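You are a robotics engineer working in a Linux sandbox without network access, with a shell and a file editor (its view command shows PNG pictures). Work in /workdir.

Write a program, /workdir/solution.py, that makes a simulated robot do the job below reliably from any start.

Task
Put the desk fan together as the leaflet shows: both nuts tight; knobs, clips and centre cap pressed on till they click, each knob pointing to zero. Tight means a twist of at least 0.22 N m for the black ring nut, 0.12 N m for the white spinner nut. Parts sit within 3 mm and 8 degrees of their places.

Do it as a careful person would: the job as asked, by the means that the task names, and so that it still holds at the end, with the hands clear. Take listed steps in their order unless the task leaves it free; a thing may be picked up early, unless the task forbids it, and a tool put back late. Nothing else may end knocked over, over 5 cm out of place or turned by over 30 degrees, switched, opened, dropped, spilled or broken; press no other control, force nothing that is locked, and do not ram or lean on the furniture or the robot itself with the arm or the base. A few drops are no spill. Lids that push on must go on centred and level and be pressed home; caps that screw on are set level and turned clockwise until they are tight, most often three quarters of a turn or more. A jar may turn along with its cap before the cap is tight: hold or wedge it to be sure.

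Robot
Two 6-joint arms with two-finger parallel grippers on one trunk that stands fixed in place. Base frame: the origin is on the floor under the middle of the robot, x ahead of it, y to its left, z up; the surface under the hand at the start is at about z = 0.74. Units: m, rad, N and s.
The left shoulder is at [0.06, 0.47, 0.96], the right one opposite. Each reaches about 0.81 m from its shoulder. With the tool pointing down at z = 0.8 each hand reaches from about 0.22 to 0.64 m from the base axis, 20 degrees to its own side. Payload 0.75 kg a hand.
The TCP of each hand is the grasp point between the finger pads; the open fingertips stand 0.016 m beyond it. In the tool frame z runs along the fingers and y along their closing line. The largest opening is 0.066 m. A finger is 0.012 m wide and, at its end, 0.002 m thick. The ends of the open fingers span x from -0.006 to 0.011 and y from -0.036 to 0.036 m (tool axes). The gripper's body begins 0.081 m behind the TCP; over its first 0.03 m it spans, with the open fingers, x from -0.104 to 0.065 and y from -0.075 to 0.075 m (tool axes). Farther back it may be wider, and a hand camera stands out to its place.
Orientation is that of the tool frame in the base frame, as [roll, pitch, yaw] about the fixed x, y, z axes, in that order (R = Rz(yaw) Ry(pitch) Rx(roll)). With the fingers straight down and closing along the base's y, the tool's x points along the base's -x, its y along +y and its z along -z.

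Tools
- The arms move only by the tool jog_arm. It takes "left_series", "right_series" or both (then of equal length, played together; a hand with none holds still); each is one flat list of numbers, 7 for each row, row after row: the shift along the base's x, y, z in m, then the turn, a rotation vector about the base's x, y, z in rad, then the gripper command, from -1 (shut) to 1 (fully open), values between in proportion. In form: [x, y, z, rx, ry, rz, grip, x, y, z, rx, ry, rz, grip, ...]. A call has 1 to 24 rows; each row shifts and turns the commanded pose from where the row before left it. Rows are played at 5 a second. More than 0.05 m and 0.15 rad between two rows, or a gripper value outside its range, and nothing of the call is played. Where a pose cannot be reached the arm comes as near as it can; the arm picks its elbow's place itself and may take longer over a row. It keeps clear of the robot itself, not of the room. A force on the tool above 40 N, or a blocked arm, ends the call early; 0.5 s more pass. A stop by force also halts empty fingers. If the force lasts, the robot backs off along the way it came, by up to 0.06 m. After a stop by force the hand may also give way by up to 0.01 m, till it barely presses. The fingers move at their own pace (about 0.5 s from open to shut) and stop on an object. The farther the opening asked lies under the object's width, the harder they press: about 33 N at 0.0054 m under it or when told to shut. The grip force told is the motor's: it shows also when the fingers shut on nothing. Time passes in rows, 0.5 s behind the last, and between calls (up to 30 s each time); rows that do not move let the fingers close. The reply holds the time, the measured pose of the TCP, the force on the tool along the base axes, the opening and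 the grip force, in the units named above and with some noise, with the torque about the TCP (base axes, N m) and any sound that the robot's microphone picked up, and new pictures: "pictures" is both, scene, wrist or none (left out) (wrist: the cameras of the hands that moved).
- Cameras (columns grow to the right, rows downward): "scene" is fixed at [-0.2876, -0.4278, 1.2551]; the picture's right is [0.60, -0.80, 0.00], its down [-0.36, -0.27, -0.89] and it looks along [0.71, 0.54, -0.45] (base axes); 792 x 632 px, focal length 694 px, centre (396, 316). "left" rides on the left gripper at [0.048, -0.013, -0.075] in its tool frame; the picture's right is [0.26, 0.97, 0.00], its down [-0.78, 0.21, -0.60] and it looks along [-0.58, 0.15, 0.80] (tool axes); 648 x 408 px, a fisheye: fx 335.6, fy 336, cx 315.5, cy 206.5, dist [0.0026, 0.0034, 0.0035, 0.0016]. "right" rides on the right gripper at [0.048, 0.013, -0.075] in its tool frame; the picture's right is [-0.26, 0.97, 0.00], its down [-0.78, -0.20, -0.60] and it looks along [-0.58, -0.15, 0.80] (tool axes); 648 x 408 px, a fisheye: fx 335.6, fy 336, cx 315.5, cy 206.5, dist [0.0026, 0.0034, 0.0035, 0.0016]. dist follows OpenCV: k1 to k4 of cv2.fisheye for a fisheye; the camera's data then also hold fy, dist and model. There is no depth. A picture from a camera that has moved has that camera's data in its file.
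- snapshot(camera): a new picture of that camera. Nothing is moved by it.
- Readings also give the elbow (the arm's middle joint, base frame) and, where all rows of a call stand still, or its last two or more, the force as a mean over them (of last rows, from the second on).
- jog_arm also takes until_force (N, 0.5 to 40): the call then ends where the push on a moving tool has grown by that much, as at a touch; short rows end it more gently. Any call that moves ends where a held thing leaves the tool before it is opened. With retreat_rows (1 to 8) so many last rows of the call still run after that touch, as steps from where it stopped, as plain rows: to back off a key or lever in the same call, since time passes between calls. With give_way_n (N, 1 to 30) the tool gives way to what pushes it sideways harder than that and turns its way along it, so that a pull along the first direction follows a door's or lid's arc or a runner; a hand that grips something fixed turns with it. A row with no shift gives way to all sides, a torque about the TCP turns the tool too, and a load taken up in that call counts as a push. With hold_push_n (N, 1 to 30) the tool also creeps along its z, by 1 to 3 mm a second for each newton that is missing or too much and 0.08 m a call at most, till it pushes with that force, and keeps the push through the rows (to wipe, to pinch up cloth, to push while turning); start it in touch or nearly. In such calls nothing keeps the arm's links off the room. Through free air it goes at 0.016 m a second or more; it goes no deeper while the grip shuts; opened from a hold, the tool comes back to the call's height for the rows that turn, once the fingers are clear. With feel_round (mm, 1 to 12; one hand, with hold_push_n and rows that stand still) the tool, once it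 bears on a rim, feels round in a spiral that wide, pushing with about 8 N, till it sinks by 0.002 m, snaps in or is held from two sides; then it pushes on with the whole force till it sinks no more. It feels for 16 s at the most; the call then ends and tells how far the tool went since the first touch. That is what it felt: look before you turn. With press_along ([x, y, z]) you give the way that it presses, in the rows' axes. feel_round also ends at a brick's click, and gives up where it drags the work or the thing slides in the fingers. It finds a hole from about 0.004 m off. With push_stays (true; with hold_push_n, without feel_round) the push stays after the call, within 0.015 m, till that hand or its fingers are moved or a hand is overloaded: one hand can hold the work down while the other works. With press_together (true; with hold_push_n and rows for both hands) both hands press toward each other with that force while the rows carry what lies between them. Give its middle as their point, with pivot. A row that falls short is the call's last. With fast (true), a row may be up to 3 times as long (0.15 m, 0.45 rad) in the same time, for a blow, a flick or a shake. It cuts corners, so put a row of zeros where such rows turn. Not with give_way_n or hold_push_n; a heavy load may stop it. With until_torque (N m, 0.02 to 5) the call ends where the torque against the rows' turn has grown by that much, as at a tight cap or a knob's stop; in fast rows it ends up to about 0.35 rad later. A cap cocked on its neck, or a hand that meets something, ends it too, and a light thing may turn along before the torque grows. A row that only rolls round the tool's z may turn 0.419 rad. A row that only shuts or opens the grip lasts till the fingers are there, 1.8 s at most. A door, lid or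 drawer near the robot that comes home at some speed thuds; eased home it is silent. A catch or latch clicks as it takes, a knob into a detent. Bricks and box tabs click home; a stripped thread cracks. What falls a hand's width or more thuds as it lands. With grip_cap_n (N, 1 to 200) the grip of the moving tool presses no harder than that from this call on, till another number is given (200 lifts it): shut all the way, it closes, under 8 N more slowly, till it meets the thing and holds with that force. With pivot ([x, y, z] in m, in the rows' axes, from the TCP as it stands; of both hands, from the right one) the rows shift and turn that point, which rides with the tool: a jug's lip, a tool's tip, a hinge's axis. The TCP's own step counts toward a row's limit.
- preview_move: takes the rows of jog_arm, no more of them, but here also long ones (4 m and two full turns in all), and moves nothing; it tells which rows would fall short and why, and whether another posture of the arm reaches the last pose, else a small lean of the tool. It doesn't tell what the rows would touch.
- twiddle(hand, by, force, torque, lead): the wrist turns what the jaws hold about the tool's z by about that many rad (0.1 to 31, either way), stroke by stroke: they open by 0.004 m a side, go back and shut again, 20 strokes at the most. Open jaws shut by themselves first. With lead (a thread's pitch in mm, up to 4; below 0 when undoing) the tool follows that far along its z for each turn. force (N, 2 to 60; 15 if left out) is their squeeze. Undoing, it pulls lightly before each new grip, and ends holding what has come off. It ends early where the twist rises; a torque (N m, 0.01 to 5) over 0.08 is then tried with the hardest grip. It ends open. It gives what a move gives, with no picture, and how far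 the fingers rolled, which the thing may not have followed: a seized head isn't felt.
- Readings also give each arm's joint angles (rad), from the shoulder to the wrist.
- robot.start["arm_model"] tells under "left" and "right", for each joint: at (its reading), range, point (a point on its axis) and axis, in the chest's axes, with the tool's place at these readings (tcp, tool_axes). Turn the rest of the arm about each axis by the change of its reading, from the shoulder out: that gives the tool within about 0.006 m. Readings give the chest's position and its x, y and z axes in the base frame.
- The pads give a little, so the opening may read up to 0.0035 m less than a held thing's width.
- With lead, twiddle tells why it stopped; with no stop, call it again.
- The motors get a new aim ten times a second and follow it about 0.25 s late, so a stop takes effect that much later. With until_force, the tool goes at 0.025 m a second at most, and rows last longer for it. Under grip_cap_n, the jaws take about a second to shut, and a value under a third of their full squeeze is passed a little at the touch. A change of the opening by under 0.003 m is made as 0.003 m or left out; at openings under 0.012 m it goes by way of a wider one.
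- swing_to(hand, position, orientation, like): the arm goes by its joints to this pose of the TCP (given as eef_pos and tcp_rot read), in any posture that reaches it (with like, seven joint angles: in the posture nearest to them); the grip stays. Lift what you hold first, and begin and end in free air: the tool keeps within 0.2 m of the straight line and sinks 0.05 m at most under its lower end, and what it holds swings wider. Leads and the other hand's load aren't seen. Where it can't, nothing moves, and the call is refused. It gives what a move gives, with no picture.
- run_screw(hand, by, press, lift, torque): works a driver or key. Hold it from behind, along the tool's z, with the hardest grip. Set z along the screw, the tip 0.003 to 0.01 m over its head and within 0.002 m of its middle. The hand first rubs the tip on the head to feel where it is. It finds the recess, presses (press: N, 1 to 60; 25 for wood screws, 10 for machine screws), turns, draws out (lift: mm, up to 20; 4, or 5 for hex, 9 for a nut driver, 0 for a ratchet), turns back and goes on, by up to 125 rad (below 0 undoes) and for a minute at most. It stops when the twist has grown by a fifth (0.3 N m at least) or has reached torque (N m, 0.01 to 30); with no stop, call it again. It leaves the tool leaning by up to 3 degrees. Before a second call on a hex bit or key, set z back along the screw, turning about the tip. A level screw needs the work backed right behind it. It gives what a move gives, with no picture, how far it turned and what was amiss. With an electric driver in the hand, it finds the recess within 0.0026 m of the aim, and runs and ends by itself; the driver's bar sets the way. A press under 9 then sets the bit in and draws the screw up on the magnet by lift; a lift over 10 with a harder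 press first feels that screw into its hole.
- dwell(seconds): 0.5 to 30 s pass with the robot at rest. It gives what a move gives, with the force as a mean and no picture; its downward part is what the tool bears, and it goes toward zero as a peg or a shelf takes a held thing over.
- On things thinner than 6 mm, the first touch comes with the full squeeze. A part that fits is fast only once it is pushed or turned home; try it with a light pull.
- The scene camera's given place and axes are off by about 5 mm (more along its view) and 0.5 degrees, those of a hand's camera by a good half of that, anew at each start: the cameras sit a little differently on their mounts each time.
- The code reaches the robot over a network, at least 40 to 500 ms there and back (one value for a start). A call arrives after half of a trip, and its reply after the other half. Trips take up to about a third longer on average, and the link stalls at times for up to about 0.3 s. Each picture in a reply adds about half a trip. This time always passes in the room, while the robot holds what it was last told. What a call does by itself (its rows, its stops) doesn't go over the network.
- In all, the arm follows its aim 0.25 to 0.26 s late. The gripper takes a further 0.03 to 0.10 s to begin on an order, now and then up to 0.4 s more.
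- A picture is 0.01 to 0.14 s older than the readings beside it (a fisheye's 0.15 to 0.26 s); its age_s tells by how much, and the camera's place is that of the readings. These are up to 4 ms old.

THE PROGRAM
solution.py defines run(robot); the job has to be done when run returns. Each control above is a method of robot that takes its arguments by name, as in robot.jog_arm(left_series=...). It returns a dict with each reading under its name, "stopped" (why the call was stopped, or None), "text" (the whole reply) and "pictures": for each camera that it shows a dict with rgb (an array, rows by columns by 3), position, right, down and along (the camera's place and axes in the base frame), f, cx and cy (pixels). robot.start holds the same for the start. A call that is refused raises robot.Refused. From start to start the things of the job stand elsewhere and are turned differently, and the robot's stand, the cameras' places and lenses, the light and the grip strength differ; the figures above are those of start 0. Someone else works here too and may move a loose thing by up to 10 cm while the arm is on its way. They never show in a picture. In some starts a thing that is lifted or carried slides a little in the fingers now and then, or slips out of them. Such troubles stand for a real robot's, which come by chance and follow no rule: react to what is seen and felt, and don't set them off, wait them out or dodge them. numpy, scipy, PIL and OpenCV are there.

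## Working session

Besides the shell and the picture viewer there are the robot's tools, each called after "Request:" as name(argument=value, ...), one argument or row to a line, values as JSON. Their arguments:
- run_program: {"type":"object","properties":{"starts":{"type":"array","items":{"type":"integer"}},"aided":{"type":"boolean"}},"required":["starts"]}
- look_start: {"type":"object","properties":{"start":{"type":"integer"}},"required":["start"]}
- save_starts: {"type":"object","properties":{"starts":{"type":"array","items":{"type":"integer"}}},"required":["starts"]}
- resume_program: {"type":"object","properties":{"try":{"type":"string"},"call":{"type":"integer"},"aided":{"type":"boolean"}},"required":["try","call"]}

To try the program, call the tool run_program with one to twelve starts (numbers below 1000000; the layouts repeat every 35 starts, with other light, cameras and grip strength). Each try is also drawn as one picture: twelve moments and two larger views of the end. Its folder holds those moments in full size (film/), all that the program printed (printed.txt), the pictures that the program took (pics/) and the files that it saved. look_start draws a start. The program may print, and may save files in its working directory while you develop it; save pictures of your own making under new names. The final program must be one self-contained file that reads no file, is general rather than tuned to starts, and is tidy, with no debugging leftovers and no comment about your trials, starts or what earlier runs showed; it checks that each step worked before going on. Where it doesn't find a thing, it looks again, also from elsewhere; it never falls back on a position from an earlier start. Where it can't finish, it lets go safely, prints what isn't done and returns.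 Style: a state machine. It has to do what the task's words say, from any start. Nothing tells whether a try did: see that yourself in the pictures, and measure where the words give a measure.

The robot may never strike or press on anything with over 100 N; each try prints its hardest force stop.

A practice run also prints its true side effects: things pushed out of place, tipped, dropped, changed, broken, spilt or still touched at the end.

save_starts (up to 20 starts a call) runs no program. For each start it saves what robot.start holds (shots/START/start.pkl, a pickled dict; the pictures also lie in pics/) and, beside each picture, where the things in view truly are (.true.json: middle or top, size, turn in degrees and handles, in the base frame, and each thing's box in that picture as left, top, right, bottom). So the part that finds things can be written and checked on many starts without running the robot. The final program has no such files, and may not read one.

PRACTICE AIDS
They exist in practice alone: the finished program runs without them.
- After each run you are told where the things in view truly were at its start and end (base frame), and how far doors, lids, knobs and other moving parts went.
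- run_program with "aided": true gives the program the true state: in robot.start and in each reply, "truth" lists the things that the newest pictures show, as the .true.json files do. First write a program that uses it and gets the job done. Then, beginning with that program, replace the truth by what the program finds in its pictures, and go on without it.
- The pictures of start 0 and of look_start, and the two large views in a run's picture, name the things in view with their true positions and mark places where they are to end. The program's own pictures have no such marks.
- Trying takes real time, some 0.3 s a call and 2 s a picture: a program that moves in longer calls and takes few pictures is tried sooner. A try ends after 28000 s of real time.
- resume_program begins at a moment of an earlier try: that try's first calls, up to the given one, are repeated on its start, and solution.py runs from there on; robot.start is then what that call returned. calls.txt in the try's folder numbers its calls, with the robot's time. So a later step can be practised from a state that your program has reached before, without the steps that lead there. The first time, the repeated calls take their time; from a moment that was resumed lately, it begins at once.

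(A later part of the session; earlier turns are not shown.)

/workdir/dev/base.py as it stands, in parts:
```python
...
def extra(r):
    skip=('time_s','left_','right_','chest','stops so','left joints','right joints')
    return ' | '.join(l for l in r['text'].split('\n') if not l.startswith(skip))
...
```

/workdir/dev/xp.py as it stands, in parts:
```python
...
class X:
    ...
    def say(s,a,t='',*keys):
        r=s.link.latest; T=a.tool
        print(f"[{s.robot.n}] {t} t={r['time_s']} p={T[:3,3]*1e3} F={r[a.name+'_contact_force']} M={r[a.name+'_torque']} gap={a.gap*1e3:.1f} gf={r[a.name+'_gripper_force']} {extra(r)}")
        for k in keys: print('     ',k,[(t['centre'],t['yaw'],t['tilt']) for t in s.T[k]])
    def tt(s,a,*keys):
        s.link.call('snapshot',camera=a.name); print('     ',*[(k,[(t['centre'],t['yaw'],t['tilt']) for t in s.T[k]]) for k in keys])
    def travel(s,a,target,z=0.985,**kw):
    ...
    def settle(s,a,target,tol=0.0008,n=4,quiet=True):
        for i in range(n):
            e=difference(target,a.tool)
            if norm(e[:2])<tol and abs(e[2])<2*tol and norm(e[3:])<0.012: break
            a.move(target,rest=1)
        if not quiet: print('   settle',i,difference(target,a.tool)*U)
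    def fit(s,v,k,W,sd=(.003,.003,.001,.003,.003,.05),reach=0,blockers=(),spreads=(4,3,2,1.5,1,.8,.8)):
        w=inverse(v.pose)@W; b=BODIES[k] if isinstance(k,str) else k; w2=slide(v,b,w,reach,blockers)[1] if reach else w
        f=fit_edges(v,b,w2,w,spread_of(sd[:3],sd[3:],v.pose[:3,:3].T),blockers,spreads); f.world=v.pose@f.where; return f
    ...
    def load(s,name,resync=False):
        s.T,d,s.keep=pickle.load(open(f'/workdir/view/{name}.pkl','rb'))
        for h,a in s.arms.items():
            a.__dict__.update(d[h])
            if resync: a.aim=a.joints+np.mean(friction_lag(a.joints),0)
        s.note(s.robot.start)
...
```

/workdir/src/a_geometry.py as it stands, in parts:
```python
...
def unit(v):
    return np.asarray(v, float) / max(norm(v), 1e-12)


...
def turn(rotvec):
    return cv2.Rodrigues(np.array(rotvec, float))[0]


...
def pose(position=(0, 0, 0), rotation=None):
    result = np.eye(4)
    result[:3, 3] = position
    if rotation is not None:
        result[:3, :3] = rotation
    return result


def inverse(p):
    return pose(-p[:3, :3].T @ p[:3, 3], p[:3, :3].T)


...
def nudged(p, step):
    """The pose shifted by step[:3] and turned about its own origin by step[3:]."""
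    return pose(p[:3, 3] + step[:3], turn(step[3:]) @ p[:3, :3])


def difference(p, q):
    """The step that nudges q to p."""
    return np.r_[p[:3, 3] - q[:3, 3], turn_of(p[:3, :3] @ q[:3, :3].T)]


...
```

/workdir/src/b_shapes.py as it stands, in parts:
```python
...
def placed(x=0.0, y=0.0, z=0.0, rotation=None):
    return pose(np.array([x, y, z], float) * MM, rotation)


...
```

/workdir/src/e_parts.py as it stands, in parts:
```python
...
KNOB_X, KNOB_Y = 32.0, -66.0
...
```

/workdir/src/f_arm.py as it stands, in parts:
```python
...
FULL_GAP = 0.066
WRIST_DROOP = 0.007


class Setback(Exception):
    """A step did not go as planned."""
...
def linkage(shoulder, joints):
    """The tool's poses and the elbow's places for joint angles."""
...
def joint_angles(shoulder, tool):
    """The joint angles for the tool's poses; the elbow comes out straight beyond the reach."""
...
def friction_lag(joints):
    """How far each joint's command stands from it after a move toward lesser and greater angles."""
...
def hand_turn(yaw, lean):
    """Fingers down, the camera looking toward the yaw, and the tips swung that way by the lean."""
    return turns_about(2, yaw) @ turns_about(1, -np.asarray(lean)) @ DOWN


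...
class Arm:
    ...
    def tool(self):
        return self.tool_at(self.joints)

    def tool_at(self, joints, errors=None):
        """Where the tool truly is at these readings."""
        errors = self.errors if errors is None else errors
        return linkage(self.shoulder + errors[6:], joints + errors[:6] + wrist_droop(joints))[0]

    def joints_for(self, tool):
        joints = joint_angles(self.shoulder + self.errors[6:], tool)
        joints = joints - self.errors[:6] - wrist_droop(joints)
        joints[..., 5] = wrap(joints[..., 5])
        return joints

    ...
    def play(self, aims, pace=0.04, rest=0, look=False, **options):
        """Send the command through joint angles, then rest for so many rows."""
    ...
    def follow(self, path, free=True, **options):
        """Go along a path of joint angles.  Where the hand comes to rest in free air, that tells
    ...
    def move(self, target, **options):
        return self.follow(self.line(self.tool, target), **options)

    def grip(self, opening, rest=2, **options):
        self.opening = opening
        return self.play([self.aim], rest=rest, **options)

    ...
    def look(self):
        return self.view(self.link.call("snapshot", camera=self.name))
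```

View /workdir/view/a.jpg

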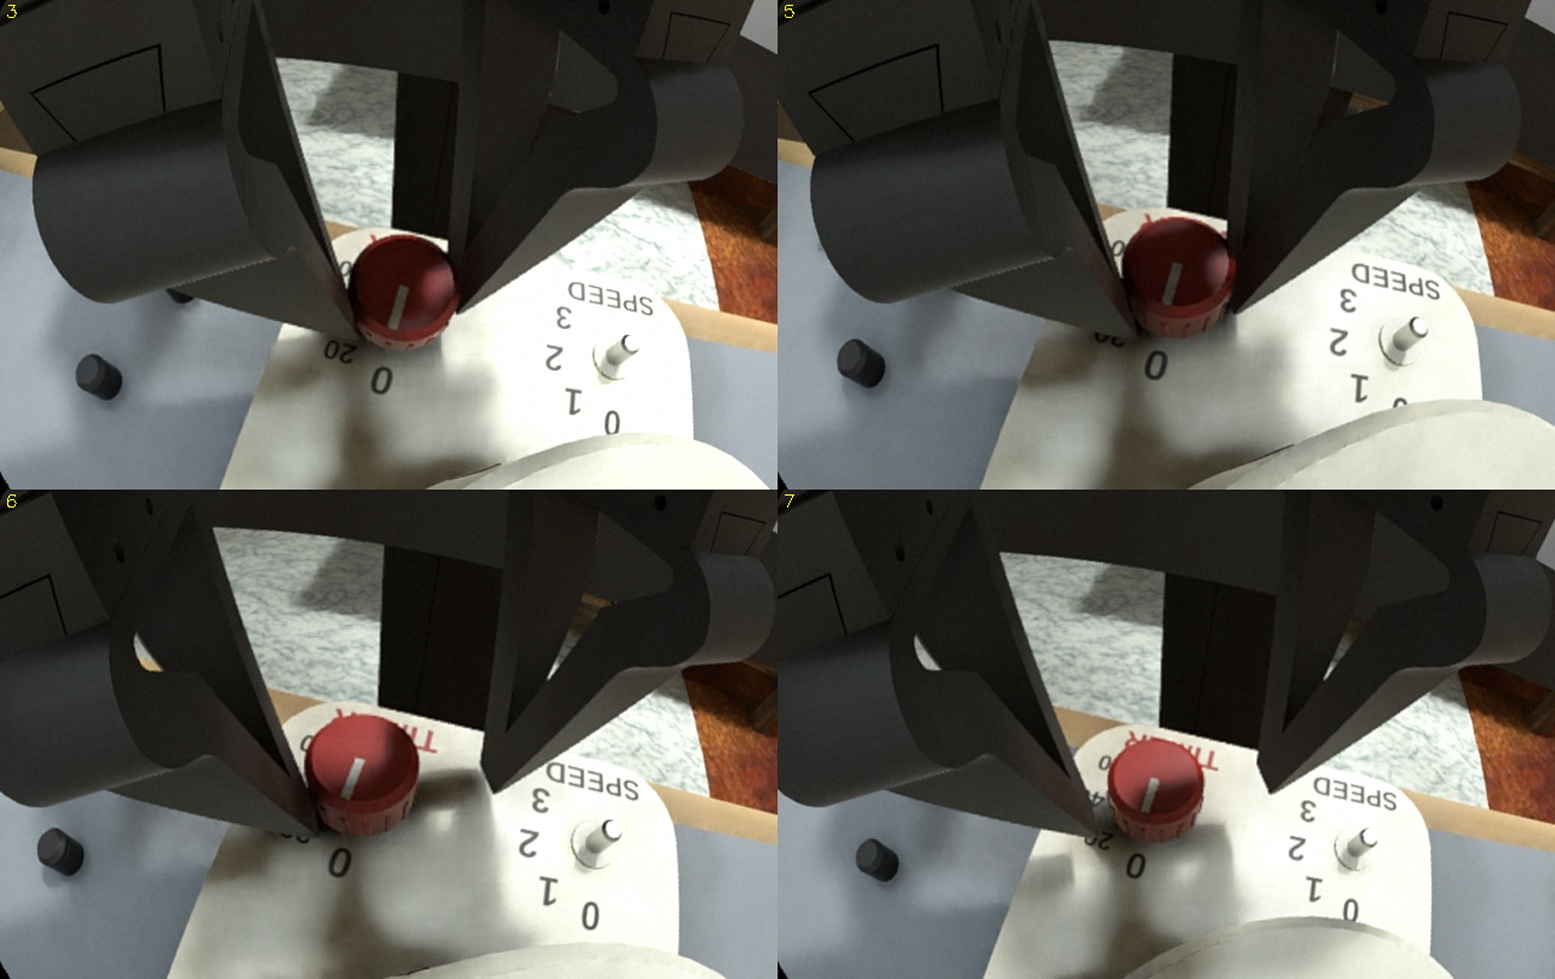

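```bash
cd /workdir/dev; cat > stiff.py <<'E'
from xp import *
def jac(sh,q):
    T=linkage(sh,q)[0]; return np.array([difference(linkage(sh,q+1e-6*e)[0],T)/1e-6 for e in np.eye(6)]).T
def series(run,h,lo=0,hi=999):
    R=load(run); sh=np.array([0.06,0.47*(1 if h=='left' else -1),0.96]); r=R[0][2]
    rp=lambda r:pose(r[h+'_eef_pos'],Rotation.from_euler('xyz',r[h+'_tcp_rot']).as_matrix())
    C=pose(rp(r)[:3,3]+[0,0,.007],rp(r)[:3,:3]); out=[]
    for i,(n,kw,r,t) in enumerate(R):
        if h+'_series' not in kw: continue
        for row in np.reshape(kw[h+'_series'],(-1,7)): C=nudged(C,row[:6])
        q=joint_angles(sh,rp(r)); W=np.r_[r[h+'_contact_force'],r[h+'_torque']]
        if lo<=i<=hi: out.append((C,q,-jac(sh,q).T@W,W))
    return sh,out
if __name__=='__main__':
  for run,h,lo,hi in(('010_start24','right',0,999),('010_start18','right',0,999),('012_start24','right',13,27),('009_start24','left',17,42),('009_start18','right',15,46)):
    sh,O=series('../runs/'+run,h,lo,hi); TAU=np.array([o[2] for o in O]); Q=np.array([o[1] for o in O])
    def E(x): return np.array([joint_angles(sh,pose(C[:3,3]+x[:3],C[:3,:3]@turn(x[3:6])))-q-np.mean(friction_lag(q),0) for C,q,_,_ in O])
    def res(x,pr=False):
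        e=E(x); out=[]
        for j in range(6):
            A_=np.c_[e[:,j]]; c=np.linalg.lstsq(A_,TAU[:,j],rcond=None)[0]; r=TAU[:,j]-A_@c; out.append(r/[.3,.3,.2,.08,.08,.02][j])
            if pr: print('  ',j,'K',c,'tau sd',TAU[:,j].std().round(3),'res',r.std().round(3))
        return np.concatenate(out)
    o=least_squares(res,np.zeros(6),x_scale=.01); print(run,o.x*1e3); res(o.x,True)
E
python stiff.py
```

```text
010_start24 [  0.02   0.24  -4.29 -19.14   0.34   2.68]
   0 K [20.41] tau sd 0.242 res 0.231
   1 K [-5.79] tau sd 0.953 res 0.977
   2 K [186.21] tau sd 2.132 res 1.15
   3 K [1.29] tau sd 0.143 res 0.143
   4 K [-49.18] tau sd 1.358 res 1.314
   5 K [0.28] tau sd 0.035 res 0.035
010_start18 [   1.89   -0.88   -4.35  -18.41    1.54 1974.25]
   0 K [17.93] tau sd 0.276 res 0.266
   1 K [13.48] tau sd 1.004 res 0.945
   2 K [202.56] tau sd 1.975 res 1.289
   3 K [7.94] tau sd 0.132 res 0.13
   4 K [-42.55] tau sd 1.41 res 1.384
   5 K [0.] tau sd 0.033 res 0.033
012_start24 [  35.01  -12.74    0.06   58.91   -7.16 -496.08]
   0 K [-0.95] tau sd 0.307 res 0.306
   1 K [211.88] tau sd 3.184 res 2.626
   2 K [201.99] tau sd 2.363 res 1.833
   3 K [0.57] tau sd 0.095 res 0.093
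   4 K [42.26] tau sd 0.871 res 0.796
   5 K [-0.] tau sd 0.027 res 0.025
009_start24 [  29.47   14.84   46.26 -231.57 -135.23 -363.76]
   0 K [8.74] tau sd 0.599 res 0.537
   1 K [48.85] tau sd 2.651 res 1.623
   2 K [-14.09] tau sd 1.423 res 1.322
   3 K [-0.49] tau sd 0.232 res 0.228
   4 K [23.41] tau sd 1.697 res 1.523
   5 K [0.] tau sd 0.045 res 0.045
009_start18 [  136.08  -157.55   151.9    635.9  -1316.5   1400.6 ]
   0 K [-6.98] tau sd 0.539 res 0.591
   1 K [135.99] tau sd 2.656 res 1.113
   2 K [1.21] tau sd 1.654 res 1.665
   3 K [-0.03] tau sd 0.199 res 0.199
   4 K [3.25] tau sd 1.644 res 1.376
   5 K [-0.] tau sd 0.057 res 0.057
```

```bash
cd /workdir; tail -3 runs/013_start24/calls.txt; cat > solution.py <<'E'
import sys; sys.path.insert(0,'/workdir/dev')
from xp import *
from stiff import jac
KK=np.array([100,240,220,20,37,10.])
def mean(a): return np.array(a.link.latest.get(a.name+'_mean force'))
def run(robot):
    x=X(robot); x.load('k1',True); a=x.arms['right']; S,held=x.keep; seat=S@placed(KNOB_X,KNOB_Y,22); a.opening=0.045
    T=lambda h:pose([0,0,h])@seat@inverse(held)
    def pull():
        a.opening=0.04; x.settle(a,T(0.02)); x.settle(a,T(0.002)); a.grip(0,rest=6,grip_cap_n=2); x.say(a,'light')
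        a.move(T(0.02),rest=2,pace=0.003,free=False); x.say(a,'pulled'); x.tt(a,'timer knob')
        a.move(T(0.003),rest=2,pace=0.004,free=False) if x.T['timer knob'][0]['centre'][2]>0.781 else None
        a.grip(0.04,grip_cap_n=200); a.move(T(0.025),rest=1)
    pull()
    a.grip(0.004); P=pose(seat[:3,3]+[0,0,.016+.016],a.tool[:3,:3])@pose([-.0025,0,0]); x.settle(a,pose([0,0,.002])@P)
    q=a.joints_for(P); J=jac(a.shoulder,q)
    for F in(5,10,15,20,25,30,0):
        a.play([q+np.mean(friction_lag(q),0)+[0,.015*(F>0),0,0,0,0]+J.T@[0,0,-F,0,0,0]/KK],rest=3,pace=0.005); x.say(a,f'F {F}'); print('    ',mean(a),difference(a.tool,P)*U)
    a.move(T(0.025),rest=1); x.tt(a,'timer knob'); pull()
    a.opening=0.004; P=pose([.40,-.11,.748+.016],hand_turn(0.8,0)); x.travel(a,pose([0,0,.02])@P,z=0.9); a.move(pose([0,0,-.002])@P,rest=2,free=False,pace=.005)
    q=a.joints; J=jac(a.shoulder,q); base=a.aim+J.T@[0,0,-22,0,0,0]/KK; a.play([base],rest=4,pace=.005); x.say(a,'on board'); rows=[]
    for j,d in((1,.02),(2,.015),(4,.03),(0,.02),(3,.04)):
        for sg in(1,-1,1,0):
            a.play([base+np.eye(6)[j]*d*sg],rest=4); rows.append((a.aim-a.joints,mean(a),np.array(a.link.latest['right_torque']),a.joints))
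    for k in range(1,len(rows)): print((rows[k][0]-rows[k-1][0])*1e3,-J.T@np.r_[rows[k][1]-rows[k-1][1],rows[k][2]-rows[k-1][2]],rows[k][1])
    a.play([q+np.mean(friction_lag(q),0)],rest=1); a.move(pose([0,0,.03])@P)
E
```

```text
65 153.6 s snapshot
66 155.3 s jog_arm
67 157.3 s jog_arm
```

Request:
resume_program(
  try="runs/013_start24",
  call=67,
  aided=true,
)

```text
start 24: the program ran to its end; ended at 271 s after 62 calls; force stops 1, the hardest at 45 N; side effects: none; picture: runs/014_start24/film.png
truly, at the start (base frame, m): desk fan stand middle [0.477, 0.057, 0.82], turned -90.0 degrees; small white guard middle [0.554, 0.227, 0.772], turned 176.0 degrees; hub spacer middle [0.297, 0.185, 0.752], turned -97.0 degrees; small orange propeller middle [0.341, 0.354, 0.758], turned 61.0 degrees; small teal guard middle [0.478, -0.245, 0.77], turned -6.0 degrees; black speed knob middle [0.59, -0.01, 0.756], turned -152.0 degrees; red timer knob middle [0.332, -0.313, 0.756], turned -63.0 degrees; black ring nut middle [0.563, 0.362, 0.753], turned -2.0 degrees; white spinner nut middle [0.472, 0.455, 0.752], turned 17.0 degrees; rim clip middle [0.298, -0.093, 0.754], turned 169.0 degrees; rim clip middle [0.333, 0.179, 0.754], turned -149.0 degrees; rim clip middle [0.342, -0.105, 0.754], turned -62.0 degrees; rim clip middle [0.298, -0.162, 0.754], turned -155.0 degrees; centre cap middle [0.329, -0.252, 0.755], turned 24.0 degrees; grey work board middle [0.444, 0.057, 0.744], turned -90.0 degrees
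truly, at the end (base frame, m): desk fan stand middle [0.338, 0.017, 0.82], turned -89.0 degrees; small white guard middle [0.554, 0.227, 0.772], turned 176.0 degrees; hub spacer middle [0.297, 0.184, 0.752], turned -97.0 degrees; small orange propeller middle [0.341, 0.353, 0.758], turned 61.0 degrees; small teal guard middle [0.478, -0.245, 0.77], turned -6.0 degrees; black speed knob middle [0.589, -0.011, 0.756], turned -152.0 degrees; red timer knob middle [0.294, -0.015, 0.777], turned -87.0 degrees; black ring nut middle [0.563, 0.362, 0.753], turned -2.0 degrees; white spinner nut middle [0.472, 0.456, 0.752], turned 16.0 degrees; rim clip middle [0.298, -0.094, 0.754], turned 169.0 degrees; rim clip middle [0.333, 0.178, 0.754], turned -149.0 degrees; rim clip middle [0.342, -0.106, 0.754], turned -62.0 degrees; rim clip middle [0.298, -0.163, 0.754], turned -155.0 degrees; centre cap middle [0.329, -0.252, 0.755], turned 24.0 degrees; grey work board middle [0.444, 0.057, 0.744], turned -90.0 degrees; leaflet middle [0.786, -0.012, 0.873], turned -82.0 degrees
gap=3.4 gf=0.0 
     [-1.08 -2.3  -0.53] [ 0.37 -0.33  0.29 -0.23  0.08  0.28]
      ('timer knob', [([0.294, -0.014, 0.777], -87.0, 0)])
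[32] light t=212.5 p=[293.27 -13.45 794.43] F=[4.7, 9.7, 0.0] M=[-0.12, 0.13, -0.02] gap=25.8 gf=3.1 
[33] pulled t=215.6 p=[293.36 -13.48 812.17] F=[-0.1, -1.8, 0.0] M=[0.17, -0.06, -0.01] gap=12.5 gf=0.1 stopped in row 10 (right hand): the held thing left the tool; the commanded pose is now the measured one
      ('timer knob', [([0.294, -0.015, 0.777], -87.0, 0)])
[40] on board t=232.4 p=[ 399.65 -107.28  764.69] F=[0.5, -0.1, 30.5] M=[0.04, -0.02, 0.03] gap=4.2 gf=0.0 
[ -0.2  -34.49  -9.6    0.59  11.08  -0.58] [-0.06 -6.55  0.93  0.06  2.76 -0.04] [ 8.78 10.41 18.45]
[ 0.   39.4  -0.02  0.    0.62 -0.  ] [ 0.05  5.75 -0.96  0.15 -2.61  0.06] [-0.84 -0.28 35.14]
[ -0.96 -19.48  -0.23   2.52  -0.43  -2.46] [ 0.06 -4.38 -2.18 -0.17  0.07 -0.05] [-0.97 -0.46 26.17]
[ 0.06 -1.31 17.27 -0.21 -2.95  1.2 ] [ 0.11  3.32  4.83 -0.02  2.18 -0.06] [ 7.26  8.28 28.59]
[  0.15   0.01 -29.61  -0.01  -0.4    0.15] [-0.4  -4.56 -6.36 -0.07 -2.84  0.02] [-3.72 -2.43 24.98]
[ 0.68  2.49 24.49 -2.13  7.14  0.93] [-0.06  6.44  8.79  0.07  3.76  0.01] [10.69 13.27 30.58]
[ -0.96   0.32 -15.23   2.53  -0.22  -2.47] [ 0.36 -5.06 -6.07 -0.06 -2.29 -0.06] [ 1.68  2.68 24.87]
[ 0.41 -4.11  8.13 -1.37 10.01  0.31] [ 0.16 -1.17  0.67  0.08  1.15  0.02] [ 4.56  5.26 20.24]
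[  7.23 -40.68 -36.59  -6.18  -2.56   8.68] [-0.28  6.53  0.54 -0.08 -2.14  0.02] [-2.18 -1.24 37.61]
[-4.77 42.21 33.47 -0.07  6.48 -2.56] [ 0.11 -8.03 -1.7   0.06  1.64 -0.02] [ 3.68  4.83 18.21]
[  0.26  -0.07  -0.71   0.15 -27.23   0.17] [-0.07  4.43  0.51 -0.06 -1.51  0.  ] [-0.04  1.02 30.12]
[18.21  1.53 -2.73  4.22  3.98 -4.28] [ 1.04  0.29  0.15  0.29 -0.   -0.03] [ 1.5  -0.3  30.71]
[-36.8    0.65  -1.73  -7.74   1.47   7.79] [-2.15 -1.02 -0.89 -0.47 -0.31  0.1 ] [-2.4   1.52 29.28]
[38.1   2.64 -4.59  4.16  6.76 -4.37] [ 2.14  0.91  1.41  0.55  0.57 -0.11] [ 3.21  1.6  30.  ]
[-18.21   2.55  -5.64  -4.72   7.33   3.65] [-1.23  0.47  0.33 -0.25  0.06  0.07] [ 1.77  3.47 30.84]
[ 9.63 -0.4   1.78 12.67 -1.97  6.1 ] [ 0.92 -1.22 -0.9   0.51 -0.13  0.19] [ 2.49  0.99 28.63]
[-21.43   0.36  -0.71 -17.49   1.15 -19.19] [-1.43 -0.73 -1.02 -1.07 -0.43 -0.35] [-1.84  1.54 28.  ]
[22.41 -0.05  0.02 16.22  1.17 24.  ] [ 1.38  0.03 -0.71  1.05 -0.49  0.34] [-1.19 -2.79 29.02]
[ -9.91   0.67  -1.07 -10.81   1.09 -22.55] [-0.69  0.58  0.86 -0.7   0.4  -0.32] [-1.21  0.16 29.4 ]
```

```bash
cd /workdir; head -c 3500 runs/014_start24/printed.txt
```

```text
[9] light t=171.7 p=[292.98 -13.25 794.83] F=[4.4, 9.9, -0.4] M=[-0.16, 0.07, -0.02] gap=25.8 gf=2.0 
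[10] pulled t=174.5 p=[293.16 -13.09 812.05] F=[1.0, 1.3, -5.9] M=[0.19, -0.11, 0.03] gap=25.8 gf=2.5 
      ('timer knob', [([0.294, -0.014, 0.796], -87.0, 1)])
[17] F 5 t=186.2 p=[291.33 -13.95 804.06] F=[-3.0, -7.5, 11.2] M=[0.04, -0.13, 0.0] gap=3.8 gf=0.5 
     [-3.81 -7.21 11.61] [ 0.37 -0.03  1.38 -0.1   0.08 -0.01]
[18] F 10 t=188.1 p=[291.43 -13.66 803.75] F=[-3.0, -4.6, 18.5] M=[-0.05, -0.06, 0.02] gap=4.2 gf=0.7 
     [-2.18 -4.47 17.82] [ 0.47  0.27  1.08 -0.1   0.08 -0.01]
[19] F 15 t=189.8 p=[291.32 -14.06 802.66] F=[0.0, 0.1, 23.0] M=[-0.12, -0.07, 0.0] gap=3.8 gf=0.2 heard: snap
     [-0.25 -0.12 22.03] [ 0.37 -0.14 -0.02 -0.13  0.13 -0.01]
[20] F 20 t=191.7 p=[291.32 -14.17 802.56] F=[3.0, 5.4, 29.0] M=[-0.23, 0.13, -0.03] gap=3.4 gf=0.0 
     [ 2.86  6.43 28.69] [ 0.37 -0.24 -0.12 -0.2   0.02  0.05]
[21] F 25 t=193.5 p=[291.23 -14.17 802.55] F=[0.5, 4.2, 31.4] M=[-0.12, 0.04, 0.0] gap=3.4 gf=0.0 
     [ 0.99  2.83 31.87] [ 0.27 -0.24 -0.12 -0.15 -0.08  0.16]
[22] F 30 t=195.3 p=[291.13 -14.17 802.45] F=[0.7, 1.7, 36.1] M=[0.05, -0.1, -0.03] gap=3.4 gf=0.0 
     [ 0.42  1.44 36.77] [ 0.18 -0.25 -0.22 -0.23 -0.18  0.28]
[23] F 0 t=199.1 p=[291.32 -14.26 802.96] F=[-2.5, -1.8, 0.0] M=[0.0, -0.04, 0.04] gap=3.4 gf=0.0 
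     [-1.08 -2.3  -0.53] [ 0.37 -0.33  0.29 -0.23  0.08  0.28]
      ('timer knob', [([0.294, -0.014, 0.777], -87.0, 0)])
[32] light t=212.5 p=[293.27 -13.45 794.43] F=[4.7, 9.7, 0.0] M=[-0.12, 0.13, -0.02] gap=25.8 gf=3.1 
[33] pulled t=215.6 p=[293.36 -13.48 812.17] F=[-0.1, -1.8, 0.0] M=[0.17, -0.06, -0.01] gap=12.5 gf=0.1 stopped in row 10 (right hand): the held thing left the tool; the commanded pose is now the measured one
      ('timer knob', [([0.294, -0.015, 0.777], -87.0, 0)])
[40] on board t=232.4 p=[ 399.65 -107.28  764.69] F=[0.5, -0.1, 30.5] M=[0.04, -0.02, 0.03] gap=4.2 gf=0.0 
[ -0.2  -34.49  -9.6    0.59  11.08  -0.58] [-0.06 -6.55  0.93  0.06  2.76 -0.04] [ 8.78 10.41 18.45]
[ 0.   39.4  -0.02  0.    0.62 -0.  ] [ 0.05  5.75 -0.96  0.15 -2.61  0.06] [-0.84 -0.28 35.14]
[ -0.96 -19.48  -0.23   2.52  -0.43  -2.46] [ 0.06 -4.38 -2.18 -0.17  0.07 -0.05] [-0.97 -0.46 26.17]
[ 0.06 -1.31 17.27 -0.21 -2.95  1.2 ] [ 0.11  3.32  4.83 -0.02  2.18 -0.06] [ 7.26  8.28 28.59]
[  0.15   0.01 -29.61  -0.01  -0.4    0.15] [-0.4  -4.56 -6.36 -0.07 -2.84  0.02] [-3.72 -2.43 24.98]
[ 0.68  2.49 24.49 -2.13  7.14  0.93] [-0.06  6.44  8.79  0.07  3.76  0.01] [10.69 13.27 30.58]
[ -0.96   0.32 -15.23   2.53  -0.22  -2.47] [ 0.36 -5.06 -6.07 -0.06 -2.29 -0.06] [ 1.68  2.68 24.87]
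[ 0.41 -4.11  8.13 -1.37 10.01  0.31] [ 0.16 -1.17  0.67  0.08  1.15  0.02] [ 4.56  5.26 20.24]
[  7.23 -40.68 -36.59  -6.18  -2.56   8.68] [-0.28  6.53  0.54 -0.08 -2.14  0.02] [-2.18 -1.24 37.61]
[-4.77 42.21 33.47 -0.07  6.48 -2.56] [ 0.11 -8.03 -1.7   0.06  1.64 -0.02] [ 3.68  4.83 18.21]
[  0.26  -0.07  -0.71   0.15 -27.23   0.17] [-0.07  4.43  0.51 -0.06 -1.51  0.  ] [-0.04  1.02 30.12]
[18.21  1.53 -2.73  4.22  3.98 -4.28] [ 1.04  0.29  0.15  0.29 -0.   -0.03] [ 1.5  -0.3  30.71]
[-36.8    0.65  -1.73  -7.74   1.47   7.79] [-2.15 -1.02 -0.89 -0.47 -0.31  0.1 ] [-2.4   1.52 29.28]
[38.1   2.64 -4.59  4.16  6.76 -4.37] [ 2.14  0.91  1.41  0.55  0.57 -0.11] [ 3.21  1.6  30.  ]
[-18.21   2.55  -5.64  -4.72   7.33   3.65] [-1.23  0.47  0.33 -0.25  0.06  0.07] [ 1.77  3.47 30.84]
[ 9.63 -0.4   1.78 12.67 -1.97  6.1 ] [ 0.92 -1.22 -0.9  
```

```bash
cd /workdir; python - <<'E'
s=open('src/f_arm.py').read()
s=s.replace('''WRIST_DROOP = 0.007
''','''WRIST_DROOP = 0.007
JOINT_STIFFNESS = np.array([57.0, 240.0, 220.0, 30.0, 37.0, 10.0])
SHOULDER = np.eye(6)[1]
''')
s=s.replace('''    def grip(self, opening''','''    def rates(self, joints, held):
        """How a frame that rides with the tool moves with each joint."""
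        here = self.tool_at(joints) @ held
        return np.array([difference(tool @ held, here) for tool in self.tool_at(joints + 1e-6 * np.eye(6))]).T / 1e-6

    def lowered(self, held, height):
        """The joints once the shoulder alone has brought the held frame to this height."""
        joints = self.joints
        for _ in range(2):
            joints[1] += (height - (self.tool_at(joints) @ held)[2, 3]) / self.rates(joints, held)[2, 1]
        return joints

    def poise(self, held, target, height, tolerance=0.3 * MM, lever=0.02):
        """Come to rest so far above the target that the shoulder alone, which leaves the friction
        of the other joints undisturbed, will set the held frame on it.  The wrist does the fine part."""
        goal = self.joints_for(target @ inverse(held))
        rates = self.rates(goal, held)
        for _ in range(9):
            miss = difference(target, self.tool_at(self.lowered(held, target[2, 3])) @ held)
            above = (self.tool @ held)[2, 3] - target[2, 3]
            if norm(miss[:2]) > 3.5 * MM or norm(miss[3:]) > 1.5 * DEG or not 0.3 * height < above < height + 3 * MM:
                self.follow([goal + SHOULDER * height / rates[2, 1]], rest=1, pace=0.01)
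            elif math.hypot(*miss[:2], miss[5] * lever) > tolerance:
                step = np.linalg.solve(rates[np.ix_([0, 1, 2, 5], [1, 3, 4, 5])], miss[[0, 1, 2, 5]])
                self.follow([self.joints + np.r_[0, 0, 0, step[1:]]], rest=1)
            else:
                break
        return norm(miss[:2])

    def bear(self, held, force, rest=2, **options):
        """Push straight down with the held frame, with this force beyond the shoulder's friction."""
        joints = self.joints
        low, high = friction_lag(joints)
        load = self.rates(joints, held)[2] * -force / JOINT_STIFFNESS
        return self.play([joints + np.where(SHOULDER * force > 0, high, (low + high) / 2) + load], pace=0.005, rest=rest,
                         **options)

    def grip(self, opening''')
open('src/f_arm.py','w').write(s)
E
cat > solution.py <<'E'
import sys; sys.path.insert(0,'/workdir/dev')
from xp import *
def run(robot):
    x=X(robot); x.load('k1'); a=x.arms['right']; S,held=x.keep; seat=S@placed(KNOB_X,KNOB_Y,22)
    top=seat@placed(0,0,7.7)
    for off in((0,0),(.6,0),(-.6,0),(0,.6),(0,-.6),(1.1,0),(-1.1,0),(0,1.1),(0,-1.1)):
        n=x.robot.n; t=pose([off[0]*MM,off[1]*MM,0])@top; m=a.poise(held,t,3*MM); n=x.robot.n-n
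        e0=difference(a.tool@held,top)*U; q=a.joints
        a.follow([a.lowered(held,top[2,3]-3.5*MM)],free=False,rest=1,pace=0.002)
        e=difference(a.tool@held,top)*U; print(off,'calls',n,'miss',round(m*1e3,2),'above',e0[2].round(1),'->',e,(a.joints-q)*1e3)
        a.follow([q],rest=1,pace=0.003)
    x.tt(a,'timer knob')
E
echo
```

```text
(no output)
```

Request:
resume_program(
  try="runs/012_start24",
  call=60,
  aided=true,
)

```text
start 24: the program ran to its end; ended at 254 s after 67 calls; force stops 0; side effects: df timer is still touched; picture: runs/015_start24/film.png
truly, at the start (base frame, m): desk fan stand middle [0.477, 0.057, 0.82], turned -90.0 degrees; small white guard middle [0.554, 0.227, 0.772], turned 176.0 degrees; hub spacer middle [0.297, 0.185, 0.752], turned -97.0 degrees; small orange propeller middle [0.341, 0.354, 0.758], turned 61.0 degrees; small teal guard middle [0.478, -0.245, 0.77], turned -6.0 degrees; black speed knob middle [0.59, -0.01, 0.756], turned -152.0 degrees; red timer knob middle [0.332, -0.313, 0.756], turned -63.0 degrees; black ring nut middle [0.563, 0.362, 0.753], turned -2.0 degrees; white spinner nut middle [0.472, 0.455, 0.752], turned 17.0 degrees; rim clip middle [0.298, -0.093, 0.754], turned 169.0 degrees; rim clip middle [0.333, 0.179, 0.754], turned -149.0 degrees; rim clip middle [0.342, -0.105, 0.754], turned -62.0 degrees; rim clip middle [0.298, -0.162, 0.754], turned -155.0 degrees; centre cap middle [0.329, -0.252, 0.755], turned 24.0 degrees; grey work board middle [0.444, 0.057, 0.744], turned -90.0 degrees
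truly, at the end (base frame, m): desk fan stand middle [0.338, 0.018, 0.82], turned -90.0 degrees; small white guard middle [0.554, 0.227, 0.772], turned 176.0 degrees; hub spacer middle [0.297, 0.184, 0.752], turned -97.0 degrees; small orange propeller middle [0.341, 0.354, 0.758], turned 61.0 degrees; small teal guard middle [0.478, -0.245, 0.77], turned -6.0 degrees; black speed knob middle [0.589, -0.011, 0.756], turned -152.0 degrees; red timer knob middle [0.296, -0.014, 0.791], turned -90.0 degrees; black ring nut middle [0.563, 0.362, 0.753], turned -2.0 degrees; white spinner nut middle [0.472, 0.455, 0.752], turned 16.0 degrees; rim clip middle [0.298, -0.094, 0.754], turned 169.0 degrees; rim clip middle [0.333, 0.179, 0.754], turned -149.0 degrees; rim clip middle [0.342, -0.105, 0.754], turned -62.0 degrees; rim clip middle [0.298, -0.163, 0.754], turned -155.0 degrees; centre cap middle [0.329, -0.252, 0.755], turned 24.0 degrees; grey work board middle [0.444, 0.057, 0.744], turned -90.0 degrees; purple plug middle [0.543, 0.541, 0.746], turned 90.0 degrees
(0, 0) calls 9 miss 0.31 above 3.5 -> [-1.18 -0.54 -1.01 -0.24  0.14  0.67] [  2.05   9.55  -1.23   0.82   2.59 -10.22]
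(0.6, 0) calls 2 miss 0.23 above 3.8 -> [ 1.52 -0.63  0.15  0.34 -0.15  0.1 ] [-2.77  4.7   4.85  2.81 -4.85 -8.13]
(-0.6, 0) calls 5 miss 0.18 above 4.3 -> [-0.59  0.4  -0.74 -0.1  -0.05  0.1 ] [ 0.6   7.51  4.72  0.29 -8.61 -1.57]
(0, 0.6) calls 7 miss 0.2 above 3.0 -> [ 0.74  1.41  0.15 -0.07 -0.1   0.1 ] [ 0.53  7.59 -3.8  -3.9  -0.03  0.45]
(0, -0.6) calls 3 miss 0.04 above 3.3 -> [-1.18 -1.17 -0.61 -0.32  0.15  0.1 ] [ 0.55  9.86 -4.16  2.38  8.93 -2.38]
(1.1, 0) calls 5 miss 0.26 above 5.3 -> [ 1.31 -0.54  0.03  0.36 -0.59 -0.01] [ 0.52  9.78  0.95 -2.92 -0.38  6.16]
(-1.1, 0) calls 2 miss 0.25 above 2.2 -> [-1.09 -0.59 -1.03  0.19 -0.1   0.39] [-0.89  3.98  4.76  2.14 -4.84 -8.95]
(0, 1.1) calls 6 miss 0.15 above 3.1 -> [ 0.38  1.27  0.16  0.06  0.28 -0.13] [-1.25  9.71 -7.58  2.34  7.49 -0.18]
(0, -1.1) calls 9 miss 0.54 above 4.7 -> [-1.07 -0.58 -2.62 -0.04  0.1   0.1 ] [ 0.96 14.    0.53  2.09 -7.09 -2.06]
      ('timer knob', [([0.296, -0.014, 0.791], -90.0, 1)])
```

```bash
cd /workdir/dev; cat > trace.py <<'E'
from xp import *
def trace(run,h,lo,hi):
    R=load(run); sh=np.array([0.06,0.47*(1 if h=='left' else -1),0.96]); r=R[0][2]
    rp=lambda r:pose(r[h+'_eef_pos'],Rotation.from_euler('xyz',r[h+'_tcp_rot']).as_matrix())
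    C=linkage(sh,joint_angles(sh,rp(r))+np.mean(friction_lag(joint_angles(sh,rp(r))),0))[0]; q0=joint_angles(sh,rp(r)); c0=joint_angles(sh,C); j0=np.array(r[h+'_joint angles'])
    for i,(n,kw,r,t) in enumerate(R):
        if h+'_series' not in kw: continue
        rows=np.reshape(kw[h+'_series'],(-1,7))
        for row in rows: C=nudged(C,row[:6])
        q=joint_angles(sh,rp(r)); c=joint_angles(sh,C); j=np.array(r[h+'_joint angles'])
        f=lambda v:' '.join(f'{x:4.0f}' for x in v*1e3)
        if lo<=i<=hi: print(f'{i:3} {len(rows):2} dc',f(c-c0),'| dq',f(q-q0),'| dj',f((j-j0)[[0,1,3,4,5,6]]),'| e',f(c-q))
        q0,c0,j0=q,c,j
if __name__=='__main__': trace(sys.argv[1],sys.argv[2],int(sys.argv[3]),int(sys.argv[4]))
E
python trace.py ../runs/015_start24 right 0 36; python - <<'E'
from xp import *
R=load('../runs/015_start24')
print(R[3][1]); print(R[10][1])
E
```

```text
  1  3 dc    0    0    0   -6   -6    8 | dq   -4    0    8   -3   -9    2 | dj   -5    0    7   -1   -9    0 | e    4  -20  -17   -3    3    6
  2  3 dc   -0    0    0   16   -8  -13 | dq   -1    1   -1   10   -8   -5 | dj    0    1    0    8  -10   -4 | e    4  -21  -16    3    3   -2
  3  3 dc   -0   -0   -0    2    9   -3 | dq   -0    1    0    4    4   -9 | dj    0    0    2    4    3   -7 | e    4  -22  -16    1    9    4
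  4  3 dc    0    0   -0   -7    0    7 | dq   -1    0    0    0    3    0 | dj    0    0    0    0    4    0 | e    5  -22  -17   -6    5   11
  5  3 dc    0    0    0   -0   -7    1 | dq   -0    0    0   -1   -2    0 | dj   -2    0    0    0   -2   -1 | e    5  -22  -17   -4    0   11
  6  4 dc    4  -28  -15  -10   13   10 | dq    0   -6   -0   -9    6   15 | dj    2   -5   -2   -9    7   15 | e    9  -44  -31   -6    6    6
  7  3 dc   -0    0    0   16  -14  -15 | dq    2   -4   -2    7  -11   -6 | dj    2   -3   -2    7  -11   -5 | e    7  -39  -29    3    3   -3
  8  4 dc    2   32   -1  -14   14   10 | dq    1    6   -2   -6    6    3 | dj    0    5   -1   -5    7    2 | e    8  -14  -28   -6   11    4
  9  3 dc   -0   -0    0    0    0   -7 | dq   -0    1    0   -2    3   -1 | dj    1    0    0   -4    4    0 | e    8  -15  -28   -3    8   -2
 10  6 dc   -0   13    1    0   -0   -0 | dq    2   10   -1    1    3  -10 | dj    2   10   -2    0    2  -11 | e    5  -11  -26   -4    5    9
 11  8 dc   -4  -43   13   -0   -5    6 | dq   -2  -10    3   -1    0    8 | dj   -2   -8    2   -1    0    9 | e    3  -45  -16   -3   -1    6
 12  3 dc    0    0    0   -0   -6    2 | dq   -0   -1    1   -1   -1    0 | dj   -1   -2    1    0    0    0 | e    3  -44  -18   -2   -6    8
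 13  3 dc    0    0    0   -0   -5    1 | dq   -0   -0   -1   -0   -7    5 | dj    0    0    0    0   -9    3 | e    4  -43  -17   -2   -3    4
 14 13 dc   -0   42    2    0   -1   -0 | dq   -3    5    5    3   -5   -8 | dj   -2    3    6    1   -5   -5 | e    6   -6  -19   -5    1   12
 15 12 dc    4  -43  -16   -3    8    1 | dq    1   -2  -11   -4   12    3 | dj    2   -1  -11   -3   12    2 | e    9  -47  -24   -4   -4   10
 16  3 dc   -0   -0   -0   18    6  -11 | dq    3   -2    0    8    1    1 | dj    3    0   -2    9    3    2 | e    5  -45  -25    6    1   -2
 17  3 dc    0   -0    0  -13    0   10 | dq   -0   -4   -0   -6   -3    2 | dj    0   -6    0   -7   -5    3 | e    6  -41  -24   -1    4    5
 18  4 dc    0   30   18    7  -10    0 | dq    0    3    8    6  -10   -2 | dj    0    4    9    5  -10   -2 | e    5  -15  -15    1    3    7
 19  3 dc   -0   -0   -0   -8    6    1 | dq    1    4    1   -2    4    2 | dj    0    3    0    0    7   -1 | e    5  -19  -16   -5    5    6
 20  4 dc   -0  -28  -18   -1    5    0 | dq   -1   -0  -13   -4   14    1 | dj    0    0  -10   -5   12    3 | e    5  -46  -21   -2   -4    4
 21 15 dc   -0   45    2    0   -1   -0 | dq    1    8    5    0   -9   -2 | dj    0    7    1    1   -7   -2 | e    5   -9  -23   -2    4    6
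 22 10 dc    0  -44   -6   -0    6    2 | dq   -1   -2  -11   -0   18   -3 | dj   -2   -1   -8    0   17   -1 | e    6  -51  -19   -3   -8   10
 23  3 dc    0    0    0    6   -7    1 | dq    1   -4   -1    3   -5    5 | dj    0   -6    0    4   -5    1 | e    5  -47  -18    0  -10    6
 24  3 dc   -0   -0    0   -8    0   -0 | dq   -1   -2    1   -6   -1    0 | dj    0    0   -2   -7    0    2 | e    6  -45  -19   -2   -9    6
 25  4 dc   -0   28   22   10  -12   -6 | dq   -0    0   14    7  -19   -3 | dj    0    0   16    5  -19   -3 | e    6  -18  -11    1   -2    3
 26  3 dc   -0   -0   -0   -7    4   -0 | dq    1    1    7   -4   -3    1 | dj    0    0    8   -3   -5    0 | e    5  -19  -18   -2    5    2
 27  3 dc    0    0  -17    7    9    0 | dq   -0    2  -18    5   19   -2 | dj    0    2  -17    5   17   -2 | e    5  -21  -18    1   -5    5
 28  3 dc    0    0   -0   -9    0    6 | dq   -1    0    1   -0   -1    1 | dj    0    2    0    0    0    0 | e    7  -21  -19   -9   -3   10
 29  3 dc    0    0   -0    1   -0    0 | dq    0   -1    1   -1   -2    1 | dj    0    0   -2    0    0    0 | e    6  -20  -20   -7   -1    9
 30  6 dc   -0   14    1    0   -0   -0 | dq    1    8   -4   -4   -0    0 | dj    0    5    0   -5   -2    2 | e    6  -13  -15   -2   -1    9
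 31  8 dc    0  -42   12    6    1    0 | dq   -0  -11   14    2   -4    5 | dj    0   -9   11    1    0    7 | e    6  -45  -17    1    3    4
 32  3 dc   -0    0    0   -9  -12   -4 | dq    0   -2   -0   -7   -6   -4 | dj    0   -3    3   -5  -10   -6 | e    6  -43  -17   -2   -3    3
 33  3 dc    0   -0   -0    7    8    0 | dq   -0   -0    0    4   -0   -0 | dj    0    0    0    4   -2    0 | e    6  -43  -18    2    5    4
 34  3 dc   -0   -0   -0    0    1   -0 | dq    0   -2    1   -0    0    0 | dj    0    0    0    0    2    0 | e    6  -41  -19    2    5    4
 35 12 dc   -0   37    2    0   -1   -0 | dq    1   10   -4    2    9   -2 | dj    0    9   -3    3   10   -1 | e    6  -14  -13   -0   -4    6
 36  9 dc    0  -43    5   -6   -7    5 | dq   -2   -9    1   -8   -5    2 | dj   -1   -9    0   -9   -5    1 | e    7  -47   -9    2   -6    9
{'right_series': [-0.0004346130789728564, -0.0009776434886075262, -5.6546526901124494e-05, -0.004887329262168743, 0.002237598753285738, -0.0011225558165894613, -1.0, -0.0007569305545300775, -0.0004914501052004361, -2.8332417163268175e-05, -0.0024746229072842504, 0.00362595743915382, 0.003216828412976267, -1.0, 0.0, 0.0, 0.0, 0.0, 0.0, 0.0, -1.0]}
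{'right_series': [1.4860172386166326e-05, 2.938282504538238e-05, 0.00011474643055098266, 0.0001963703068369069, -9.931300365459762e-05, 1.458965294328182e-17, -1.0, -0.00023407889924581537, -0.000462841154505976, -0.0017965587011480322, -0.0030759547606601435, 0.001555644085439334, -1.0719223174279076e-17, -1.0, -0.0002368723090231395, -0.0004683645272255954, -0.00179476020986169, -0.003075954760660119, 0.0015556440854393048, 5.381930949497677e-17, -1.0, -0.00023966290439847437, -0.0004738823350652066, -0.0017929403941058242, -0.0030759547606602194, 0.0015556440854393137, -1.6504257901622615e-17, -1.0, -0.00024245065221578654, -0.000479394512465022, -0.0017910992755030275, -0.0030759547606601305, 0.0015556440854393552, 2.9191142508841267e-17, -1.0, 0.0, 0.0, 0.0, 0.0, 0.0, 0.0, -1.0]}
```

```bash
cd /workdir; cat > solution.py <<'E'
import sys; sys.path.insert(0,'/workdir/dev')
from xp import *
def run(robot):
    x=X(robot); x.load('k1'); a=x.arms['right']; S,held=x.keep; held0=held
    def both(S,held,t=''):
        v=a.look(); k=x.fit(v,'timer knob',a.tool@held,(.0015,.0015,.0015,.05,.05,.05),blockers=[(BODIES['stand'],inverse(v.pose)@S)])
        f=x.fit(v,'stand',S,(.002,.002,.002,.01,.01,.02),blockers=[(BODIES['timer knob'],k.where)])
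        print('  ',t,'dS',difference(f.world,S)*U,round(f.support,2),'knob-seat',difference(k.world,f.world@placed(KNOB_X,KNOB_Y,22))*U,round(k.support,2),[(t['centre'],t['tilt']) for t in x.T['timer knob']])
        return f.world,inverse(a.tool)@k.world
    for off,push,al in(((0,0),6,0),((1.5,0),6,1),((0,1.5),6,0),((-1.5,1),6,1),((1,-2),4,0),((2,2),4,1)):
        top=S@placed(KNOB_X,KNOB_Y,29.7); a.poise(held,top,4*MM,tolerance=0.002); S,held=both(S,held,'poised'); top=S@placed(KNOB_X,KNOB_Y,29.7)
        a.poise(held,pose([off[0]*MM,off[1]*MM,0])@top,2*MM,tolerance=0.0006)
        J=a.rates(a.joints,held)[:3]; d=unit(J@(J[2]*-1/JOINT_STIFFNESS)); t0=x.link.latest['time_s']
        kw={'press_along':[float(u) for u in d]} if al else {}
        r=a.play([a.aim],rest=1,hold_push_n=push,feel_round=3,**kw); print(off,push,al,'dt',round(r['time_s']-t0,1),difference(a.tool@held,top)*U,r['right_mean force'],extra(r)[:130])
        both(S,held,'in')
        if (a.tool@held)[2,3]<top[2,3]-0.0015:
            a.grip(0.036); a.aim=a.joints+np.mean(friction_lag(a.joints),0); seat=S@placed(KNOB_X,KNOB_Y,23); x.settle(a,seat@inverse(held0),n=3); held=inverse(a.tool)@seat
            S,held=both(S,held,'open'); a.grip(0,rest=3)
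        a.move(pose([0,0,0.012])@a.tool,rest=1,pace=0.005)
E
echo
```

```text
(no output)
```

Request:
resume_program(
  try="runs/012_start24",
  call=60,
  aided=true,
)

```text
start 24: the program ran to its end; ended at 283 s after 91 calls; force stops 0; side effects: df timer is still touched; picture: runs/016_start24/film.png
truly, at the start (base frame, m): desk fan stand middle [0.477, 0.057, 0.82], turned -90.0 degrees; small white guard middle [0.554, 0.227, 0.772], turned 176.0 degrees; hub spacer middle [0.297, 0.185, 0.752], turned -97.0 degrees; small orange propeller middle [0.341, 0.354, 0.758], turned 61.0 degrees; small teal guard middle [0.478, -0.245, 0.77], turned -6.0 degrees; black speed knob middle [0.59, -0.01, 0.756], turned -152.0 degrees; red timer knob middle [0.332, -0.313, 0.756], turned -63.0 degrees; black ring nut middle [0.563, 0.362, 0.753], turned -2.0 degrees; white spinner nut middle [0.472, 0.455, 0.752], turned 17.0 degrees; rim clip middle [0.298, -0.093, 0.754], turned 169.0 degrees; rim clip middle [0.333, 0.179, 0.754], turned -149.0 degrees; rim clip middle [0.342, -0.105, 0.754], turned -62.0 degrees; rim clip middle [0.298, -0.162, 0.754], turned -155.0 degrees; centre cap middle [0.329, -0.252, 0.755], turned 24.0 degrees; grey work board middle [0.444, 0.057, 0.744], turned -90.0 degrees
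truly, at the end (base frame, m): desk fan stand middle [0.337, 0.017, 0.82], turned -90.0 degrees; small white guard middle [0.554, 0.227, 0.772], turned 176.0 degrees; hub spacer middle [0.297, 0.185, 0.752], turned -97.0 degrees; small orange propeller middle [0.341, 0.354, 0.758], turned 61.0 degrees; small teal guard middle [0.478, -0.245, 0.77], turned -6.0 degrees; black speed knob middle [0.59, -0.01, 0.756], turned -152.0 degrees; red timer knob middle [0.293, -0.015, 0.791], turned -89.0 degrees; black ring nut middle [0.563, 0.363, 0.753], turned -2.0 degrees; white spinner nut middle [0.472, 0.456, 0.752], turned 15.0 degrees; rim clip middle [0.298, -0.093, 0.754], turned 169.0 degrees; rim clip middle [0.333, 0.179, 0.754], turned -149.0 degrees; rim clip middle [0.342, -0.105, 0.754], turned -62.0 degrees; rim clip middle [0.298, -0.162, 0.754], turned -155.0 degrees; centre cap middle [0.329, -0.252, 0.755], turned 24.0 degrees; grey work board middle [0.444, 0.057, 0.744], turned -90.0 degrees; purple plug middle [0.543, 0.541, 0.746], turned 90.0 degrees
[([0.294, -0.014, 0.778], 0)]
   poised dS [ 0.17 -0.1   0.17  0.04 -0.09  0.06] 0.72 knob-seat [-0.05  0.16  9.78 -0.42 -0.29 -0.39] 0.82 [([0.294, -0.014, 0.788], 0)]
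(0, 1.5) 6 0 dt 6.1 [-0.12  0.73 -7.04 -0.17 -0.29 -0.33] [-2.03, -5.56, 8.39] the right tool went since the first touch: [-0.0002, 0.0, -0.0076] | stopped in row 2 (right hand): it sank and bears again, or is
   in dS [-0.2   0.38  0.03  0.17  0.06 -0.2 ] 0.68 knob-seat [-0.34  0.07  0.99 -1.4   3.13  0.24] 0.82 [([0.294, -0.014, 0.779], 4)]
   open dS [-0.32 -0.44 -0.29  0.02  0.13 -0.2 ] 0.71 knob-seat [-0.13 -0.1   0.8  -0.22 -0.03 -0.98] 0.8 [([0.294, -0.014, 0.778], 0)]
   poised dS [ 0.43  0.74  0.25  0.01 -0.06  0.18] 0.72 knob-seat [-0.49 -0.36 12.24  1.01  0.97 -1.41] 0.84 [([0.294, -0.015, 0.789], 0)]
(-1.5, 1) 6 1 dt 5.7 [-0.21 -0.33 -6.47  1.87 -0.93  0.1 ] [2.57, 4.1, 7.68] the right tool went since the first touch: [0.0004, -0.0024, -0.0084] | stopped in row 2 (right hand): it sank and bears again, or
   in dS [-0.29 -0.3   0.04  0.07  0.01  0.04] 0.61 knob-seat [-0.24 -0.49  0.37  0.21 -0.99  0.21] 0.83 [([0.294, -0.015, 0.778], 1)]
   open dS [-0.34 -0.34 -0.22  0.04  0.08  0.13] 0.66 knob-seat [-0.15 -0.42  0.7   0.25 -0.    0.95] 0.81 [([0.294, -0.015, 0.778], 0)]
   poised dS [ 0.24  0.19  0.36 -0.07 -0.12  0.06] 0.67 knob-seat [-0.21  0.07 12.44 -0.1   0.2   0.16] 0.82 [([0.294, -0.014, 0.79], 0)]
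(1, -2) 4 0 dt 6.1 [-0.03  0.12 -7.09 -0.08 -0.24  0.44] [-1.21, -0.7, 6.57] the right tool went since the first touch: [-0.0009, 0.0015, -0.0088] | stopped in row 2 (right hand): it sank and bears again, or
   in dS [-0.19  0.04 -0.01  0.09  0.12 -0.04] 0.68 knob-seat [ 0.11 -0.04  0.46 -0.53  0.25  0.42] 0.82 [([0.295, -0.014, 0.778], 0)]
   open dS [-0.15 -0.06 -0.12  0.04  0.07 -0.04] 0.72 knob-seat [ 0.17 -0.08  0.5  -0.62 -0.12  0.18] 0.78 [([0.295, -0.014, 0.778], 0)]
   poised dS [-0.11  0.04  0.18 -0.01 -0.02 -0.09] 0.67 knob-seat [-0.07  0.06 11.87  0.16  0.31 -0.02] 0.82 [([0.294, -0.014, 0.79], 0)]
(2, 2) 4 1 dt 9.0 [-0.76 -1.81 -7.66  0.89 -0.29 -0.13] [2.48, 4.6, 6.7] the right tool went since the first touch: [-0.0024, -0.0046, -0.0089] | stopped in row 2 (right hand): it sank and bears again, o
   in dS [-0.18 -0.41 -0.19 -0.25  0.45  1.41] 0.53 knob-seat [-1.69 -0.1  -0.44  0.18  0.24 -1.41] 0.82 [([0.294, -0.016, 0.778], 1)]
   open dS [ 0.07 -0.25  0.13 -0.24  0.22  1.52] 0.59 knob-seat [-1.83 -0.15 -0.38  0.51  0.1  -0.96] 0.8 [([0.294, -0.016, 0.778], 0)]
```

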